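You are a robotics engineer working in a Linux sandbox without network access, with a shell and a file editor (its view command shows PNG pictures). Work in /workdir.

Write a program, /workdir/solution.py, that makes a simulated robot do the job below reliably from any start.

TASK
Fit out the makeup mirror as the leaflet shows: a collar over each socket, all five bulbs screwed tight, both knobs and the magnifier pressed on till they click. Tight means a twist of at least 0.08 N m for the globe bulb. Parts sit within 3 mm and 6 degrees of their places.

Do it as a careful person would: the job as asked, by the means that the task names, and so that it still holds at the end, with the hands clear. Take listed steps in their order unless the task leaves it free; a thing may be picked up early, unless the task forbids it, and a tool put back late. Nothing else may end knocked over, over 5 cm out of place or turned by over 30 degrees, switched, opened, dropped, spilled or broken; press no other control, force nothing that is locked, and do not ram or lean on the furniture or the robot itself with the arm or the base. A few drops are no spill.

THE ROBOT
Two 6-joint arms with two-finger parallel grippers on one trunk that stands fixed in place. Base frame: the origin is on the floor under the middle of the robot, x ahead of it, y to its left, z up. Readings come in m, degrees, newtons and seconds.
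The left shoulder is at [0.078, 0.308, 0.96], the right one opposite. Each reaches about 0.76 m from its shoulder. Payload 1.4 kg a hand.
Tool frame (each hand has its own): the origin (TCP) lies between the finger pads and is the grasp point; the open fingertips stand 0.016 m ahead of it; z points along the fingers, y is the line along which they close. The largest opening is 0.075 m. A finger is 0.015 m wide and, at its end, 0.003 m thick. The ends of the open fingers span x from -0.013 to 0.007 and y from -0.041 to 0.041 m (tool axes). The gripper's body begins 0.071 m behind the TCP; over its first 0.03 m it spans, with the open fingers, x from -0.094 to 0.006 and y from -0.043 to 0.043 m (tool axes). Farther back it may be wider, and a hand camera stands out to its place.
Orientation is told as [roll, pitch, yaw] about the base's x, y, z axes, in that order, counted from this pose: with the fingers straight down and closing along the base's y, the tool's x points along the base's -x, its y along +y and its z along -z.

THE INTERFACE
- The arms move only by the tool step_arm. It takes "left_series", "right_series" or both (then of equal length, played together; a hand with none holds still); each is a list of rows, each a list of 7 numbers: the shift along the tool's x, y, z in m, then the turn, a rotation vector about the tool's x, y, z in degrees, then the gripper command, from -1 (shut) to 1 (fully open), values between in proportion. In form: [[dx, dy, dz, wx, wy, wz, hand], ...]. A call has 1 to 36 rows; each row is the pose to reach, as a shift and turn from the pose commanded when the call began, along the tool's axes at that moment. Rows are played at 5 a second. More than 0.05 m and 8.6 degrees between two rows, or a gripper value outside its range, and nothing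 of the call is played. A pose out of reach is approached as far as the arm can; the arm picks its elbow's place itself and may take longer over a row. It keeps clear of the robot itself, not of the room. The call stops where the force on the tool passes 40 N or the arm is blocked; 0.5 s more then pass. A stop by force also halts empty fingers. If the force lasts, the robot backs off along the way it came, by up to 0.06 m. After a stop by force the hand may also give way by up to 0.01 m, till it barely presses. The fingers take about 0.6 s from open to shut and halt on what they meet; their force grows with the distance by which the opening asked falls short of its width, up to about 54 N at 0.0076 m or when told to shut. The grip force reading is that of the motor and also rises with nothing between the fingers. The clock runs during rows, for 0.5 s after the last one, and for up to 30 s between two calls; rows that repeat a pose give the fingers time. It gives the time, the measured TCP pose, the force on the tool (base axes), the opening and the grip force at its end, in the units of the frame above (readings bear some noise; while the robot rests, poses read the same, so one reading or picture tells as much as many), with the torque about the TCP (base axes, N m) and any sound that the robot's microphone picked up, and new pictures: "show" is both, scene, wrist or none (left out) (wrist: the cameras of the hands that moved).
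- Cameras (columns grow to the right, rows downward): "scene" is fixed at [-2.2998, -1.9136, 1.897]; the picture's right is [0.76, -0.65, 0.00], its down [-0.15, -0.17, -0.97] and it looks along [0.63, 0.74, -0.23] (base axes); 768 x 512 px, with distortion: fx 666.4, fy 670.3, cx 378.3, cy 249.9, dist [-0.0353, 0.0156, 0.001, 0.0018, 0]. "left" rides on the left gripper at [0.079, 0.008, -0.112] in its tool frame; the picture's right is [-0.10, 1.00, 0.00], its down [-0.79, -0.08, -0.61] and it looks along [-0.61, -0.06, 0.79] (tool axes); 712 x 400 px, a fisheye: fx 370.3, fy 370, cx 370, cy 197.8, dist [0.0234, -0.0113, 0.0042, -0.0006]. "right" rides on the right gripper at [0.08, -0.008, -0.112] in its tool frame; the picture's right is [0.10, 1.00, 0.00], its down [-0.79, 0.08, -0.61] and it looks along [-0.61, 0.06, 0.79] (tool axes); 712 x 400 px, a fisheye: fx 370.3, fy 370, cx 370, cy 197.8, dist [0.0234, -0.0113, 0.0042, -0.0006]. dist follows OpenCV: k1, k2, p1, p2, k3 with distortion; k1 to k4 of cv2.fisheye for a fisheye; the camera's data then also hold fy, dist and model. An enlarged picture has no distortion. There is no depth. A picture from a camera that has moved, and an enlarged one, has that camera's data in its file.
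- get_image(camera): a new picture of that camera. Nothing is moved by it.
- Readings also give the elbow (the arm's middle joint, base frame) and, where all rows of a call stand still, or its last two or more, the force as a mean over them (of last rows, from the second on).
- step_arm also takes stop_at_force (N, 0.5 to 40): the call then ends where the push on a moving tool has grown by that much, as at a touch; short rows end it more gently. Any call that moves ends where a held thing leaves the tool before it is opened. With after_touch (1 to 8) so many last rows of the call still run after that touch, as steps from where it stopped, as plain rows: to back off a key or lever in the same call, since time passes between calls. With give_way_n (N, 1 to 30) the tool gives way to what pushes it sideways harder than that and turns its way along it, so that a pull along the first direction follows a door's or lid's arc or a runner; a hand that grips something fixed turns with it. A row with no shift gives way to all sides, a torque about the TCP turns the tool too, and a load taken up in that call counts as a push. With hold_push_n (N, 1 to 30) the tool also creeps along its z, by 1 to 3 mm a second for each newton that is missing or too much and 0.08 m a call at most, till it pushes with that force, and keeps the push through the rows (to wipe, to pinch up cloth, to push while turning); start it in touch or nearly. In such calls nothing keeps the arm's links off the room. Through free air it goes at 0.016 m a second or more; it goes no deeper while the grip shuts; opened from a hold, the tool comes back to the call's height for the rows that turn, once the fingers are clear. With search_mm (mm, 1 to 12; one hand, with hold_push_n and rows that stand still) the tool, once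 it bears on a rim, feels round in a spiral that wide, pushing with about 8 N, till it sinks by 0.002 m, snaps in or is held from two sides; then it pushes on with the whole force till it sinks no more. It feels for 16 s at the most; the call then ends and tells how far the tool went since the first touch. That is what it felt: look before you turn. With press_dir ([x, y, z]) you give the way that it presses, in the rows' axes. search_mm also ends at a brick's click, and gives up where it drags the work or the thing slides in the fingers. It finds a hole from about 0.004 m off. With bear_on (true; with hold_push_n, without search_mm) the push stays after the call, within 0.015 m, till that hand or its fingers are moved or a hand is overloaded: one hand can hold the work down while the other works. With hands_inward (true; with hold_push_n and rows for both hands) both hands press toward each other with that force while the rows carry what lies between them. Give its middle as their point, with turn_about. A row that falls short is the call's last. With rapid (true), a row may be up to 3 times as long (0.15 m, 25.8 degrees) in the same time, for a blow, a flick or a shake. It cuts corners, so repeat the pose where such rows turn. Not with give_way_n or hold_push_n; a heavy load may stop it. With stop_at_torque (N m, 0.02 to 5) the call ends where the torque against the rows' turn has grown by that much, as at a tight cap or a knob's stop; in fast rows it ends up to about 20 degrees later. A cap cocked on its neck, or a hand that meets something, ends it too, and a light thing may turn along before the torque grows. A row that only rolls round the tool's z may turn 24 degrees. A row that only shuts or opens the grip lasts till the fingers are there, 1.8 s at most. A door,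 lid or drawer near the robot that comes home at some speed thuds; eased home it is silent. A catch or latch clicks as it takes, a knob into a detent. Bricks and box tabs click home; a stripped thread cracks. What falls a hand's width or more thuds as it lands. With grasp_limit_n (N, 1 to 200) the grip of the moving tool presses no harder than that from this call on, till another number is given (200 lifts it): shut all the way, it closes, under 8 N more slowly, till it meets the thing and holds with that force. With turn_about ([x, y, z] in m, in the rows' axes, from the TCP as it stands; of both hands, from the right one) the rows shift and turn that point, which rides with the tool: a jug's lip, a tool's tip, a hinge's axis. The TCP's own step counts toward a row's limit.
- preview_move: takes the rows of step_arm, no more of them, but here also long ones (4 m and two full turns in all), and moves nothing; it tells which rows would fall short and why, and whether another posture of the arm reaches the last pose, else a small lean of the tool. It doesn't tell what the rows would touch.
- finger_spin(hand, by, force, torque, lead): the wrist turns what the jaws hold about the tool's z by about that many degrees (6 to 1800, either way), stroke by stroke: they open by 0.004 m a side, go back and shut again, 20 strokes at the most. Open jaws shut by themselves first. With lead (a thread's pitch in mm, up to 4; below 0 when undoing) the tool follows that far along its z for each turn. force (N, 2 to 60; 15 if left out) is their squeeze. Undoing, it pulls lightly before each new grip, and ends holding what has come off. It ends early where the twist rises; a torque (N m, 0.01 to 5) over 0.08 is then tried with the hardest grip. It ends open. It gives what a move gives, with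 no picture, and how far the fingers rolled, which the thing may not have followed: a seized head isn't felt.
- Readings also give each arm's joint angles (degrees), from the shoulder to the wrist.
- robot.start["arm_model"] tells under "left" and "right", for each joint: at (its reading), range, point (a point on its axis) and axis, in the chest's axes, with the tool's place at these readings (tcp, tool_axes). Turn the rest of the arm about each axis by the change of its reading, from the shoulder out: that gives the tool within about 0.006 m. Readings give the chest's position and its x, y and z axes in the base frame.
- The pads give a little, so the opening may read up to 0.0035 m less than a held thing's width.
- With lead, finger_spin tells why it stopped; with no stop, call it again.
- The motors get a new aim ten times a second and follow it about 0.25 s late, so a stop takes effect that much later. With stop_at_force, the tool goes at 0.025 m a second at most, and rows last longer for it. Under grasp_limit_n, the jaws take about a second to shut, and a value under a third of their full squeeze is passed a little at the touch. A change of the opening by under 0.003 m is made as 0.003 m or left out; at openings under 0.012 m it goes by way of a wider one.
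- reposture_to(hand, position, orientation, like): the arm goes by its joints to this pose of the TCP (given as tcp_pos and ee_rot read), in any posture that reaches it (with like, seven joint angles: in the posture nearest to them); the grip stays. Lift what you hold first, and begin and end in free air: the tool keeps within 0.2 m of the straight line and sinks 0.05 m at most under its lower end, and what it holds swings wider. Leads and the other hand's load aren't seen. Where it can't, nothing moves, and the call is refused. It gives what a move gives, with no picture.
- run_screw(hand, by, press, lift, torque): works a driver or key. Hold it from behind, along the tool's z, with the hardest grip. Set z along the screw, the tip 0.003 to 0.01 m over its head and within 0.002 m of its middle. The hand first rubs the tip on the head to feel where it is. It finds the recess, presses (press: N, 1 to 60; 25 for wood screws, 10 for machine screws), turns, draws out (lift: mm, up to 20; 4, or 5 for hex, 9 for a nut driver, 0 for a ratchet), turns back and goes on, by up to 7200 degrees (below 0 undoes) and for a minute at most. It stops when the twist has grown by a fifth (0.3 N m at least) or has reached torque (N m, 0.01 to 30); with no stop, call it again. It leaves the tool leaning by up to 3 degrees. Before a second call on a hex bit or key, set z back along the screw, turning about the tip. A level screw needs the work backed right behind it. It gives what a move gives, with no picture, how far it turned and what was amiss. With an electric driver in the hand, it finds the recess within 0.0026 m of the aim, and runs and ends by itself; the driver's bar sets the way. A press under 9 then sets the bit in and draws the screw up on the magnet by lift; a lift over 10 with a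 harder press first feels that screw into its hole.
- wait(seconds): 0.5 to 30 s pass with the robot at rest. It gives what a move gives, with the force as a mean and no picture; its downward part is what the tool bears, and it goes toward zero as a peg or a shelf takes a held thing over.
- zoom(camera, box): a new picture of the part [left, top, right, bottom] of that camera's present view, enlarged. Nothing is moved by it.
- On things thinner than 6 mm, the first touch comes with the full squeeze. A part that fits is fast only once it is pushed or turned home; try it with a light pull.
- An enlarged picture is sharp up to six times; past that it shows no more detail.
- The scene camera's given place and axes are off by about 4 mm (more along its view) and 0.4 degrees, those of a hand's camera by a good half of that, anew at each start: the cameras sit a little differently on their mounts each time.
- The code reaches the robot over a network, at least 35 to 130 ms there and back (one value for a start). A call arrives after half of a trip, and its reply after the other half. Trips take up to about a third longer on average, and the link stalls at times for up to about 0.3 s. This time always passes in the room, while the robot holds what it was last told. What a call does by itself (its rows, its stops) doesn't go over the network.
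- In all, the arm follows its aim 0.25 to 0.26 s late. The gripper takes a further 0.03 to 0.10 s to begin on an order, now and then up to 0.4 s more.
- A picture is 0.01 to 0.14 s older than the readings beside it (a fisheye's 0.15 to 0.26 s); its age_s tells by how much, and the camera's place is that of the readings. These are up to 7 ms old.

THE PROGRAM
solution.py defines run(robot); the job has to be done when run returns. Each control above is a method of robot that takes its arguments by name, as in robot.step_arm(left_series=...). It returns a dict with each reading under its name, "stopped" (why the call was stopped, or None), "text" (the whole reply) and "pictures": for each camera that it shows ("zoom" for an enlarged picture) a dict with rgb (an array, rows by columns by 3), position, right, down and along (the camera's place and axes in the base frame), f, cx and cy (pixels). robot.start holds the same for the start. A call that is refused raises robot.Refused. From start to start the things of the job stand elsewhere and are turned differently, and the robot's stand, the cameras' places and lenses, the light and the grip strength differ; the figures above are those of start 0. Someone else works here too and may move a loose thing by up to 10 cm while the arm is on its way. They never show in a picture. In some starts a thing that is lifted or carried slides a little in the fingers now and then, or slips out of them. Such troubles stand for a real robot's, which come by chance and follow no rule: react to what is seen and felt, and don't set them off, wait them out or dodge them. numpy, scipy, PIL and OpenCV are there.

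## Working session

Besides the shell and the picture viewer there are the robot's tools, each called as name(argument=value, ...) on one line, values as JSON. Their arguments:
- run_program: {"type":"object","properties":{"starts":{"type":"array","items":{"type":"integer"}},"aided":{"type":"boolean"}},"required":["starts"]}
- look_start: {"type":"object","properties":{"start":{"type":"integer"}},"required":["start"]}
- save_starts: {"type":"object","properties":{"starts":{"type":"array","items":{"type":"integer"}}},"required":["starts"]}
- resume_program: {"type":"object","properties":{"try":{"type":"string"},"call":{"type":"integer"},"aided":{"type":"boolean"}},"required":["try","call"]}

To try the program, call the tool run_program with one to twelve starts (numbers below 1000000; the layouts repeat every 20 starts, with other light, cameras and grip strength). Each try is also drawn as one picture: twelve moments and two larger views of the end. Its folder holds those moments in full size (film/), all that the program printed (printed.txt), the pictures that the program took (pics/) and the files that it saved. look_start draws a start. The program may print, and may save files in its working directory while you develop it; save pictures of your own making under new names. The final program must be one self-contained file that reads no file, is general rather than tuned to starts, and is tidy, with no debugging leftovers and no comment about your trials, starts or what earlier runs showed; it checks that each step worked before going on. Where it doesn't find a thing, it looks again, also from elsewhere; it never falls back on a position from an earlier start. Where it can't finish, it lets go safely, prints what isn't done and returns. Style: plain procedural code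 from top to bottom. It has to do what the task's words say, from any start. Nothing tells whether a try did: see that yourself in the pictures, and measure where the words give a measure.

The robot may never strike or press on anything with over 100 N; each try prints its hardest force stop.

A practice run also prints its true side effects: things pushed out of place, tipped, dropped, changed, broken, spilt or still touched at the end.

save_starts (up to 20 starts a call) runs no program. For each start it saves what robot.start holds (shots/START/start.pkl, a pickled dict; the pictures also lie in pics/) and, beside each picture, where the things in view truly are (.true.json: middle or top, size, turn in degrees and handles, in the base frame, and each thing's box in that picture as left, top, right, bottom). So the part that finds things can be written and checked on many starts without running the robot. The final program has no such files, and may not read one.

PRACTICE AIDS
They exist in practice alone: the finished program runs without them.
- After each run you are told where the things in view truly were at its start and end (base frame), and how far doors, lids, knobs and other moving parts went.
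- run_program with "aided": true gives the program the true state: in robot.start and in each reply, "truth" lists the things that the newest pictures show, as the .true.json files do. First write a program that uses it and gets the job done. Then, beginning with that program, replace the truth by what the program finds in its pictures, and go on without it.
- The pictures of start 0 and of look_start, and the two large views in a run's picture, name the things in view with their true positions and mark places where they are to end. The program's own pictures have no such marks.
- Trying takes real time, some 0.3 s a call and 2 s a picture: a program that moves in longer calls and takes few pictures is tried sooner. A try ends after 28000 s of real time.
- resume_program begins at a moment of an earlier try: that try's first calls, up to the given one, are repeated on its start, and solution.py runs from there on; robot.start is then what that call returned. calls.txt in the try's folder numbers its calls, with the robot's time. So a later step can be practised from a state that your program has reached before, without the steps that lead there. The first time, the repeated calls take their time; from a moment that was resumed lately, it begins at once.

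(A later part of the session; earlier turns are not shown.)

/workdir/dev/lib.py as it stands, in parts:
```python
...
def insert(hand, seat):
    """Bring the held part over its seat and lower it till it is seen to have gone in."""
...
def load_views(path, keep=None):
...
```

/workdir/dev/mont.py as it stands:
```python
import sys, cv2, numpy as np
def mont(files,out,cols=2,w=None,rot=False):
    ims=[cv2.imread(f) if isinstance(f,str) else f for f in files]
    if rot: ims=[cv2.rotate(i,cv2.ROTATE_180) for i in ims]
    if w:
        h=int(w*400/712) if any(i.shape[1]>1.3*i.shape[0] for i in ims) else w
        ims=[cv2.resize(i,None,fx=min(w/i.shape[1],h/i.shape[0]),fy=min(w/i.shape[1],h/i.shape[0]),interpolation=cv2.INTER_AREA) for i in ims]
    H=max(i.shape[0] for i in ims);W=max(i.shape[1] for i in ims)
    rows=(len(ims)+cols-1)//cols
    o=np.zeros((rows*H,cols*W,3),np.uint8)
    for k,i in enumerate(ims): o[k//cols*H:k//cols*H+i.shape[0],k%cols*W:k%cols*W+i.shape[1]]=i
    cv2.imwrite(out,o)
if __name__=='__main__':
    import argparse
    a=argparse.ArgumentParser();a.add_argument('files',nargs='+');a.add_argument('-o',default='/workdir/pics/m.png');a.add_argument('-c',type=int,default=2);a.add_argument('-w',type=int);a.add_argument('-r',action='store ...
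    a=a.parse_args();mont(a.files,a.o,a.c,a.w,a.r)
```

run_program(starts=[1,2,4,9], aided=true)

```text
start 1: the program ran to its end; ended at 645 s after 437 calls; force stops 0; side effects: glam knob on the floor; glam knob on the floor; picture: runs/031_start1/film.png
truly, at the start (base frame, m): makeup mirror frame middle [0.64, -0.01, 0.769], turned -90.0 degrees; bulb collar middle [0.475, 0.17, 0.755], turned -90.0 degrees; bulb collar middle [0.475, 0.24, 0.755], turned -90.0 degrees; bulb collar middle [0.545, 0.24, 0.755], turned -90.0 degrees; bulb collar middle [0.475, 0.31, 0.755], turned -90.0 degrees; bulb collar middle [0.545, 0.17, 0.755], turned -90.0 degrees; globe bulb middle [0.478, -0.196, 0.784], turned -90.0 degrees; globe bulb middle [0.478, -0.26, 0.784], turned -90.0 degrees; globe bulb middle [0.478, -0.324, 0.784], turned -90.0 degrees; globe bulb middle [0.542, -0.228, 0.784], turned -90.0 degrees; globe bulb middle [0.542, -0.292, 0.784], turned -90.0 degrees; dimmer knob middle [0.475, -0.395, 0.757], turned -90.0 degrees; dimmer knob middle [0.535, -0.395, 0.757], turned -90.0 degrees; round magnifier middle [0.55, 0.32, 0.757], turned -90.0 degrees; bulb holder middle [0.51, -0.26, 0.758], turned -90.0 degrees
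truly, at the end (base frame, m): makeup mirror frame middle [0.529, -0.023, 0.769], turned -79.0 degrees; bulb collar middle [0.591, -0.108, 0.791], turned -105.0 degrees; bulb collar middle [0.437, 0.071, 0.791], turned -106.0 degrees; bulb collar middle [0.545, 0.24, 0.755], turned -90.0 degrees; bulb collar middle [0.49, -0.122, 0.791], turned -134.0 degrees; bulb collar middle [0.545, 0.17, 0.755], turned -90.0 degrees; globe bulb middle [0.561, -0.013, 0.805], turned -61.0 degrees; globe bulb middle [0.693, -0.012, 0.765], turned -2.0 degrees; globe bulb middle [0.483, 0.082, 0.797], turned -78.0 degrees; globe bulb middle [0.537, -0.229, 0.784], turned -91.0 degrees; globe bulb middle [0.356, -0.285, 0.757], turned 102.0 degrees; dimmer knob middle [0.232, -0.292, 0.012], turned -63.0 degrees; dimmer knob middle [0.301, -0.054, 0.009], turned -126.0 degrees; round magnifier middle [0.611, 0.347, 0.757], turned -86.0 degrees; bulb holder middle [0.505, -0.261, 0.758], turned -91.0 degrees; blue felt board middle [0.615, -0.01, 0.744], turned -90.0 degrees
All parts are fitted.

start 2: the program ran to its end; ended at 663 s after 457 calls; force stops 0; side effects: glam knob on the floor; picture: runs/031_start2/film.png
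truly, at the start (base frame, m): makeup mirror frame middle [0.639, -0.025, 0.769], turned -90.0 degrees; bulb collar middle [0.474, 0.155, 0.755], turned -90.0 degrees; bulb collar middle [0.474, 0.225, 0.755], turned -90.0 degrees; bulb collar middle [0.544, 0.225, 0.755], turned -90.0 degrees; bulb collar middle [0.475, 0.295, 0.755], turned -90.0 degrees; bulb collar middle [0.544, 0.155, 0.755], turned -90.0 degrees; globe bulb middle [0.476, -0.211, 0.784], turned -90.0 degrees; globe bulb middle [0.476, -0.275, 0.784], turned -90.0 degrees; globe bulb middle [0.476, -0.339, 0.784], turned -90.0 degrees; globe bulb middle [0.54, -0.243, 0.784], turned -90.0 degrees; globe bulb middle [0.54, -0.307, 0.784], turned -90.0 degrees; dimmer knob middle [0.473, -0.41, 0.757], turned -90.0 degrees; dimmer knob middle [0.533, -0.41, 0.757], turned -90.0 degrees; round magnifier middle [0.55, 0.305, 0.757], turned -90.0 degrees; bulb holder middle [0.508, -0.275, 0.758], turned -90.0 degrees; blue felt board middle [0.614, -0.025, 0.744], turned -90.0 degrees
truly, at the end (base frame, m): makeup mirror frame middle [0.522, -0.027, 0.769], turned -91.0 degrees; bulb collar middle [0.626, 0.0, 0.782], turned -101.0 degrees; bulb collar middle [0.561, -0.11, 0.79], turned -112.0 degrees; bulb collar middle [0.544, 0.225, 0.755], turned -90.0 degrees; bulb collar middle [0.574, 0.07, 0.781], turned -122.0 degrees; bulb collar middle [0.367, 0.163, 0.747], turned -124.0 degrees; globe bulb middle [0.518, -0.068, 0.792], turned -8.0 degrees; globe bulb middle [0.637, -0.055, 0.799], turned 22.0 degrees; globe bulb middle [0.609, -0.221, 0.765], turned -130.0 degrees; globe bulb middle [0.455, 0.069, 0.805], turned -65.0 degrees; globe bulb middle [0.46, -0.124, 0.815], turned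 -66.0 degrees; dimmer knob middle [0.402, 0.015, 0.785], turned -32.0 degrees; round magnifier middle [0.498, 0.063, 0.783], turned -116.0 degrees; bulb holder middle [0.5, -0.276, 0.758], turned -90.0 degrees; blue felt board middle [0.614, -0.025, 0.744], turned -90.0 degrees
All parts are fitted.

start 4: the program ran to its end; ended at 650 s after 444 calls; force stops 0; side effects: none; picture: runs/031_start4/film.png
truly, at the start (base frame, m): makeup mirror frame middle [0.647, -0.037, 0.769], turned -92.0 degrees; bulb collar middle [0.487, 0.147, 0.755], turned -92.0 degrees; bulb collar middle [0.489, 0.217, 0.755], turned -92.0 degrees; bulb collar middle [0.559, 0.215, 0.755], turned -92.0 degrees; bulb collar middle [0.491, 0.287, 0.755], turned -92.0 degrees; bulb collar middle [0.557, 0.145, 0.755], turned -92.0 degrees; globe bulb middle [0.48, -0.219, 0.784], turned -92.0 degrees; globe bulb middle [0.478, -0.283, 0.784], turned -92.0 degrees; globe bulb middle [0.476, -0.347, 0.784], turned -92.0 degrees; globe bulb middle [0.543, -0.252, 0.784], turned -92.0 degrees; globe bulb middle [0.541, -0.316, 0.784], turned -92.0 degrees; dimmer knob middle [0.471, -0.417, 0.757], turned -92.0 degrees; dimmer knob middle [0.531, -0.419, 0.757], turned -92.0 degrees; round magnifier middle [0.566, 0.295, 0.757], turned -92.0 degrees; bulb holder middle [0.51, -0.284, 0.758], turned -92.0 degrees
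truly, at the end (base frame, m): makeup mirror frame middle [0.53, -0.11, 0.769], turned -90.0 degrees; bulb collar middle [0.503, 0.149, 0.767], turned -8.0 degrees; bulb collar middle [0.572, -0.034, 0.79], turned -101.0 degrees; bulb collar middle [0.558, 0.216, 0.755], turned -92.0 degrees; bulb collar middle [0.469, -0.178, 0.793], turned 166.0 degrees; bulb collar middle [0.427, 0.174, 0.747], turned 49.0 degrees; globe bulb middle [0.493, -0.261, 0.784], turned -90.0 degrees; globe bulb middle [0.618, 0.171, 0.765], turned 46.0 degrees; globe bulb middle [0.492, -0.389, 0.784], turned -90.0 degrees; globe bulb middle [0.557, -0.293, 0.784], turned -90.0 degrees; globe bulb middle [0.556, -0.357, 0.784], turned -90.0 degrees; dimmer knob middle [0.415, -0.092, 0.786], turned 10.0 degrees; dimmer knob middle [0.474, -0.427, 0.757], turned -96.0 degrees; round magnifier middle [0.478, -0.14, 0.785], turned -127.0 degrees; bulb holder middle [0.525, -0.325, 0.758], turned -90.0 degrees; blue felt board middle [0.622, -0.037, 0.744], turned -92.0 degrees
All parts are fitted.

start 9: the program ran to its end; ended at 615 s after 404 calls; force stops 0; side effects: glam bulb on the floor; glam knob on the floor; picture: runs/031_start9/film.png
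truly, at the start (base frame, m): makeup mirror frame middle [0.64, -0.01, 0.769], turned -90.0 degrees; bulb collar middle [0.475, 0.17, 0.755], turned -90.0 degrees; bulb collar middle [0.475, 0.24, 0.755], turned -90.0 degrees; bulb collar middle [0.545, 0.24, 0.755], turned -90.0 degrees; bulb collar middle [0.475, 0.31, 0.755], turned -90.0 degrees; bulb collar middle [0.545, 0.17, 0.755], turned -90.0 degrees; globe bulb middle [0.478, -0.196, 0.784], turned -90.0 degrees; globe bulb middle [0.478, -0.26, 0.784], turned -90.0 degrees; globe bulb middle [0.478, -0.324, 0.784], turned -90.0 degrees; globe bulb middle [0.542, -0.228, 0.784], turned -90.0 degrees; globe bulb middle [0.542, -0.292, 0.784], turned -90.0 degrees; dimmer knob middle [0.475, -0.395, 0.757], turned -90.0 degrees; dimmer knob middle [0.535, -0.395, 0.757], turned -90.0 degrees; round magnifier middle [0.55, 0.32, 0.757], turned -90.0 degrees; bulb holder middle [0.51, -0.26, 0.758], turned -90.0 degrees
truly, at the end (base frame, m): makeup mirror frame middle [0.522, -0.027, 0.769], turned -100.0 degrees; bulb collar middle [0.633, -0.043, 0.791], turned -119.0 degrees; bulb collar middle [0.555, -0.133, 0.781], turned -124.0 degrees; bulb collar middle [0.545, 0.24, 0.755], turned -90.0 degrees; bulb collar middle [0.576, 0.069, 0.791], turned -128.0 degrees; bulb collar middle [0.545, 0.17, 0.755], turned -90.0 degrees; globe bulb middle [0.093, -0.288, 0.019], turned 58.0 degrees; globe bulb middle [0.614, -0.078, 0.804], turned -81.0 degrees; globe bulb middle [0.447, -0.114, 0.815], turned -63.0 degrees; globe bulb middle [0.536, -0.23, 0.784], turned -88.0 degrees; globe bulb middle [0.536, -0.294, 0.784], turned -89.0 degrees; dimmer knob middle [0.382, -0.016, 0.009], turned -53.0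 degrees; dimmer knob middle [0.533, -0.395, 0.757], turned -89.0 degrees; round magnifier middle [0.529, 0.124, 0.757], turned -112.0 degrees; bulb holder middle [0.504, -0.262, 0.758], turned -90.0 degrees; blue felt board middle [0.615, -0.01, 0.744], turned -90.0 degrees
All parts are fitted.
```

```bash
cd /workdir
for s in 1 2 4 9; do echo "== $s"; grep -E "DROPPED|OUTCOME|MISHAP2" runs/031_start$s/dbg.txt | sed -e 's/DROPPED (.*) //' -e "s/OUTCOME//" | awk '/^ *[0-9.]+ (carry|hover|lift) [0-9]/{k=$2" "$3"/"$4; next} {print k, $0; k=""}' | cut -c1-190; done
```

```text
== 1
  101.7  magnifier ring None at [0.5612 0.3152 0.7483] [([0.611, 0.347, 0.757], 0)]
carry 14/29  141.2  knob left shaft carry at [0.4638 -0.1426 0.8342] []
hover 2/10  185.3  knob right shaft hover at [0.4460 -0.0552 0.8014] [([0.399, -0.055, 0.749], 180)]
carry 10/16  270.0  collar top carry at [0.5857 -0.0007 0.8159] []
hover 2/10  309.2  collar far right hover at [0.5293 -0.1110 0.8075] [([0.518, -0.106, 0.791], 36)]
carry 6/13  340.6  collar far left carry at [0.5133 0.1208 0.8048] [([0.518, -0.106, 0.791], 36)]
carry 24/28  384.4 MISHAP2 the left hand did not get where it was sent
hover 3/10  429.4  collar near left hover at [0.4160 0.0788 0.7955] [([0.518, -0.106, 0.791], 36), ([0.4, 0.095, 0.791], 37), ([0.416, -0.101, 0.791], 38)]
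carry 11/22  465.5  bulb top carry at [0.5653 -0.0870 0.8334] [([0.646, -0.051, 0.766], 74)]
carry 13/23  497.8  bulb far left carry at [0.5182 0.0266 0.8301] [([0.646, -0.051, 0.766], 74)]
  515.3  bulb far right None at [0.5111 -0.0142 0.7786] [([0.646, -0.051, 0.766], 74)]
hover 5/10  610.1  bulb near left hover at [0.4561 0.0549 0.7910] [([0.693, -0.012, 0.765], 67), ([0.483, 0.082, 0.797], 104)]
carry 6/15  645.1  bulb near right carry at [0.5117 -0.1902 0.8272] [([0.356, -0.285, 0.757], 67)]
== 2
carry 15/27  112.2  magnifier ring carry at [0.5118 0.0446 0.8359] [([0.525, 0.075, 0.793], 28)]
hover 7/10  148.8  knob left shaft hover seated
hover 4/10  196.2  knob right shaft hover at [0.4359 -0.0631 0.7890] [([0.443, 0.012, 0.785], 0), ([0.371, -0.05, 0.752], 90)]
hover 6/10  284.7  collar top hover at [0.5802 -0.0218 0.7897] [([0.585, -0.019, 0.791], 38)]
hover 7/10  327.7  collar far right hover at [0.5080 -0.1195 0.7771] [([0.585, -0.019, 0.791], 38), ([0.515, -0.12, 0.791], 38)]
hover 6/10  356.6  collar far left hover seated
carry 4/23  387.8  collar near right carry at [0.5107 0.1078 0.8188] [([0.585, -0.019, 0.791], 38), ([0.515, -0.12, 0.791], 38)]
carry 9/13  422.1  collar near left carry at [0.4036 0.0713 0.8193] [([0.585, -0.019, 0.791], 38), ([0.515, -0.12, 0.791], 38)]
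hover 4/10  468.4  bulb top hover at [0.5787 -0.0254 0.7897] [([0.586, -0.054, 0.799], 121)]
hover 4/10  511.3  bulb far left hover at [0.5094 0.0689 0.7907] [([0.465, -0.07, 0.792], 67), ([0.586, -0.055, 0.799], 123)]
hover 7/10  554.7  bulb far right hover at [0.5208 -0.1214 0.7882] [([0.465, -0.07, 0.792], 67), ([0.586, -0.055, 0.799], 123), ([0.609, -0.221, 0.765], 67)]
hover 2/10  633.2  bulb near left hover at [0.4440 0.0743 0.8036] [([0.518, -0.068, 0.792], 67), ([0.637, -0.055, 0.799], 123), ([0.455, 0.069, 0.805], 65)]
hover 2/10  662.5  bulb near right hover seated
== 4
hover 2/10  111.0  magnifier ring hover seated
carry 25/30  159.6  knob left shaft carry at [0.4600 0.0257 0.8136] [([0.456, 0.003, 0.786], 90)]
carry 20/27  202.4  knob right shaft carry at [0.4556 -0.0508 0.8335] [([0.456, 0.003, 0.786], 90), ([0.456, -0.088, 0.783], 0)]
carry 3/15  330.6  collar top carry at [0.5257 0.0949 0.8082] [([0.503, 0.149, 0.767], 90)]
carry 15/24  366.0  collar far right carry at [0.5251 -0.0575 0.8324] [([0.503, 0.149, 0.767], 90)]
carry 4/8  404.3  collar far left carry at [0.5359 0.0787 0.8096] [([0.503, 0.149, 0.767], 90), ([0.521, 0.059, 0.79], 30)]
hover 5/10  446.9  collar near right hover at [0.4229 -0.1099 0.7998] [([0.521, 0.059, 0.79], 30), ([0.416, -0.084, 0.793], 90)]
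hover 3/10  490.4  collar near left hover at [0.4222 0.0845 0.7969] [([0.503, 0.149, 0.767], 90), ([0.521, 0.059, 0.79], 30), ([0.416, -0.084, 0.793], 90), ([0.408, 0.096, 0.791], 35)]
hover 6/10  534.0  bulb top hover at [0.5998 -0.0170 0.7934] [([0.598, -0.006, 0.811], 31)]
  552.0  bulb far left None at [0.6050 -0.0025 0.7805] [([0.598, -0.006, 0.811], 31)]
  570.2  bulb far right None at [0.6059 -0.0019 0.7801] [([0.598, -0.006, 0.811], 31)]
  631.7  bulb near left None at [0.6058 -0.0019 0.7802] [([0.618, 0.171, 0.765], 67)]
  649.9  bulb near right None at [0.4849 -0.2191 0.7547] []
== 9
carry 13/27  114.9  magnifier ring carry at [0.5211 0.0885 0.8343] [([0.529, 0.124, 0.757], 0)]
hover 4/10  166.5  knob left shaft hover at [0.4429 0.0185 0.7961] [([0.382, -0.016, 0.009], 0)]
carry 3/25  200.3  knob right shaft carry at [0.5249 -0.3534 0.8283] [([0.532, -0.395, 0.757], 0)]
hover 7/10  292.6  collar top hover at [0.5791 -0.0307 0.7881] [([0.58, -0.033, 0.791], 39)]
hover 7/10  323.5  collar far right hover seated
hover 3/10  368.1  collar far left hover at [0.5125 0.0640 0.7984] [([0.58, -0.033, 0.791], 39), ([0.506, 0.068, 0.791], 37)]
  386.3  collar near right None at [0.5090 0.0680 0.7745] [([0.58, -0.033, 0.791], 39), ([0.506, 0.068, 0.791], 37)]
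  404.6  collar near left None at [0.5093 0.0675 0.7745] [([0.58, -0.033, 0.791], 39), ([0.506, 0.068, 0.791], 37)]
carry 14/20  449.3  bulb top carry at [0.5813 -0.0330 0.8396] []
carry 2/20  480.0  bulb far left carry at [0.4758 -0.1714 0.8320] []
carry 5/11  517.3  bulb far right carry at [0.5151 -0.1309 0.8320] []
  586.9  bulb near left None at [0.5574 -0.0723 0.7795] []
carry 15/18  615.2  bulb near right carry seated
```

```bash
cd /workdir
cat dev/f2.py | head -12; python3 - <<'E'
import sys,pickle; sys.path.insert(0,'/workdir/dev')
from lib import *
d=load_views('/workdir/runs/031_start4/views.pkl',[1])
print(np.array(d['start']['arm_model']['right']['range']))
E
grep DATA runs/031_start4/dbg.txt | awk '{printf "%s:%s ", $3,$4}'; echo;  grep DATA runs/031_start2/dbg.txt | awk '{printf "%s:%s ", $3,$4}'; echo;  grep DATA runs/031_start1/dbg.txt | awk '{printf "%s:%s ", $3,$4}'
```

```text
import os,sys,pickle
sys.path.insert(0,'/workdir/dev'); os.chdir('/tmp')
from lib import *
import lib
from vw import load, draw
from mont import mont
from scipy.optimize import least_squares
def remake(d,n):
    v=[v for v in d['views'] if v['n']==n][0]
    class R:
        start=d['start']
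        def get_image(camera): return {'pictures':{camera:dict(v['picture'],cx=v['picture']['cx']-FISHEYE_SHIFT[0],cy=v['picture']['cy']-FISHEYE_SHIFT[1])}}
[[-148.  173.]
 [ -88.  118.]
 [   0.    0.]
 [   2.  175.]
 [ -88.   88.]
 [   2.  178.]
 [-118.  118.]]
41:knob 42:knob 43:knob 55:knob 56:knob 57:knob 80:collar 81:collar 82:collar 89:collar 90:collar 91:collar 104:collar 105:collar 106:collar 120:collar 121:collar 122:collar 137:collar 138:collar 139:collar 152:bulb 153:bulb 154:bulb 157:bulb 158:bulb 159:bulb 162:bulb 163:bulb 164:bulb 175:bulb 176:bulb 177:bulb 180:bulb 181:bulb 182:bulb 
26:magnifier 27:magnifier 28:magnifier 50:knob 51:knob 52:knob 74:collar 75:collar 76:collar 90:collar 91:collar 92:collar 106:collar 107:collar 108:collar 119:collar 120:collar 121:collar 135:bulb 136:bulb 137:bulb 151:bulb 152:bulb 153:bulb 167:bulb 168:bulb 169:bulb 188:bulb 189:bulb 190:bulb 
24:magnifier 25:magnifier 26:magnifier 32:knob 33:knob 34:knob 48:knob 49:knob 50:knob 70:collar 71:collar 72:collar 86:collar 87:collar 88:collar 94:collar 95:collar 96:collar 108:collar 109:collar 124:collar 125:collar 126:collar 132:bulb 133:bulb 134:bulb 140:bulb 141:bulb 142:bulb 145:bulb 146:bulb 147:bulb 168:bulb 169:bulb 170:bulb 177:bulb 178:bulb 179:bulb 
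```

```bash
cd /workdir; python3 dev/vw.py 26 50 90 167 -r 031_start2 -n -c 2 -w 712 -o pics/a.png; python3 dev/vw.py 41 80 120 175 -r 031_start4 -n -c 2 -w 712 -o pics/b.png; python3 -c "
import cv2,numpy as np
cv2.imwrite('pics/m.png',np.vstack([cv2.imread('pics/a.png'),cv2.imread('pics/b.png')]))"
```

```text
(no output)
```

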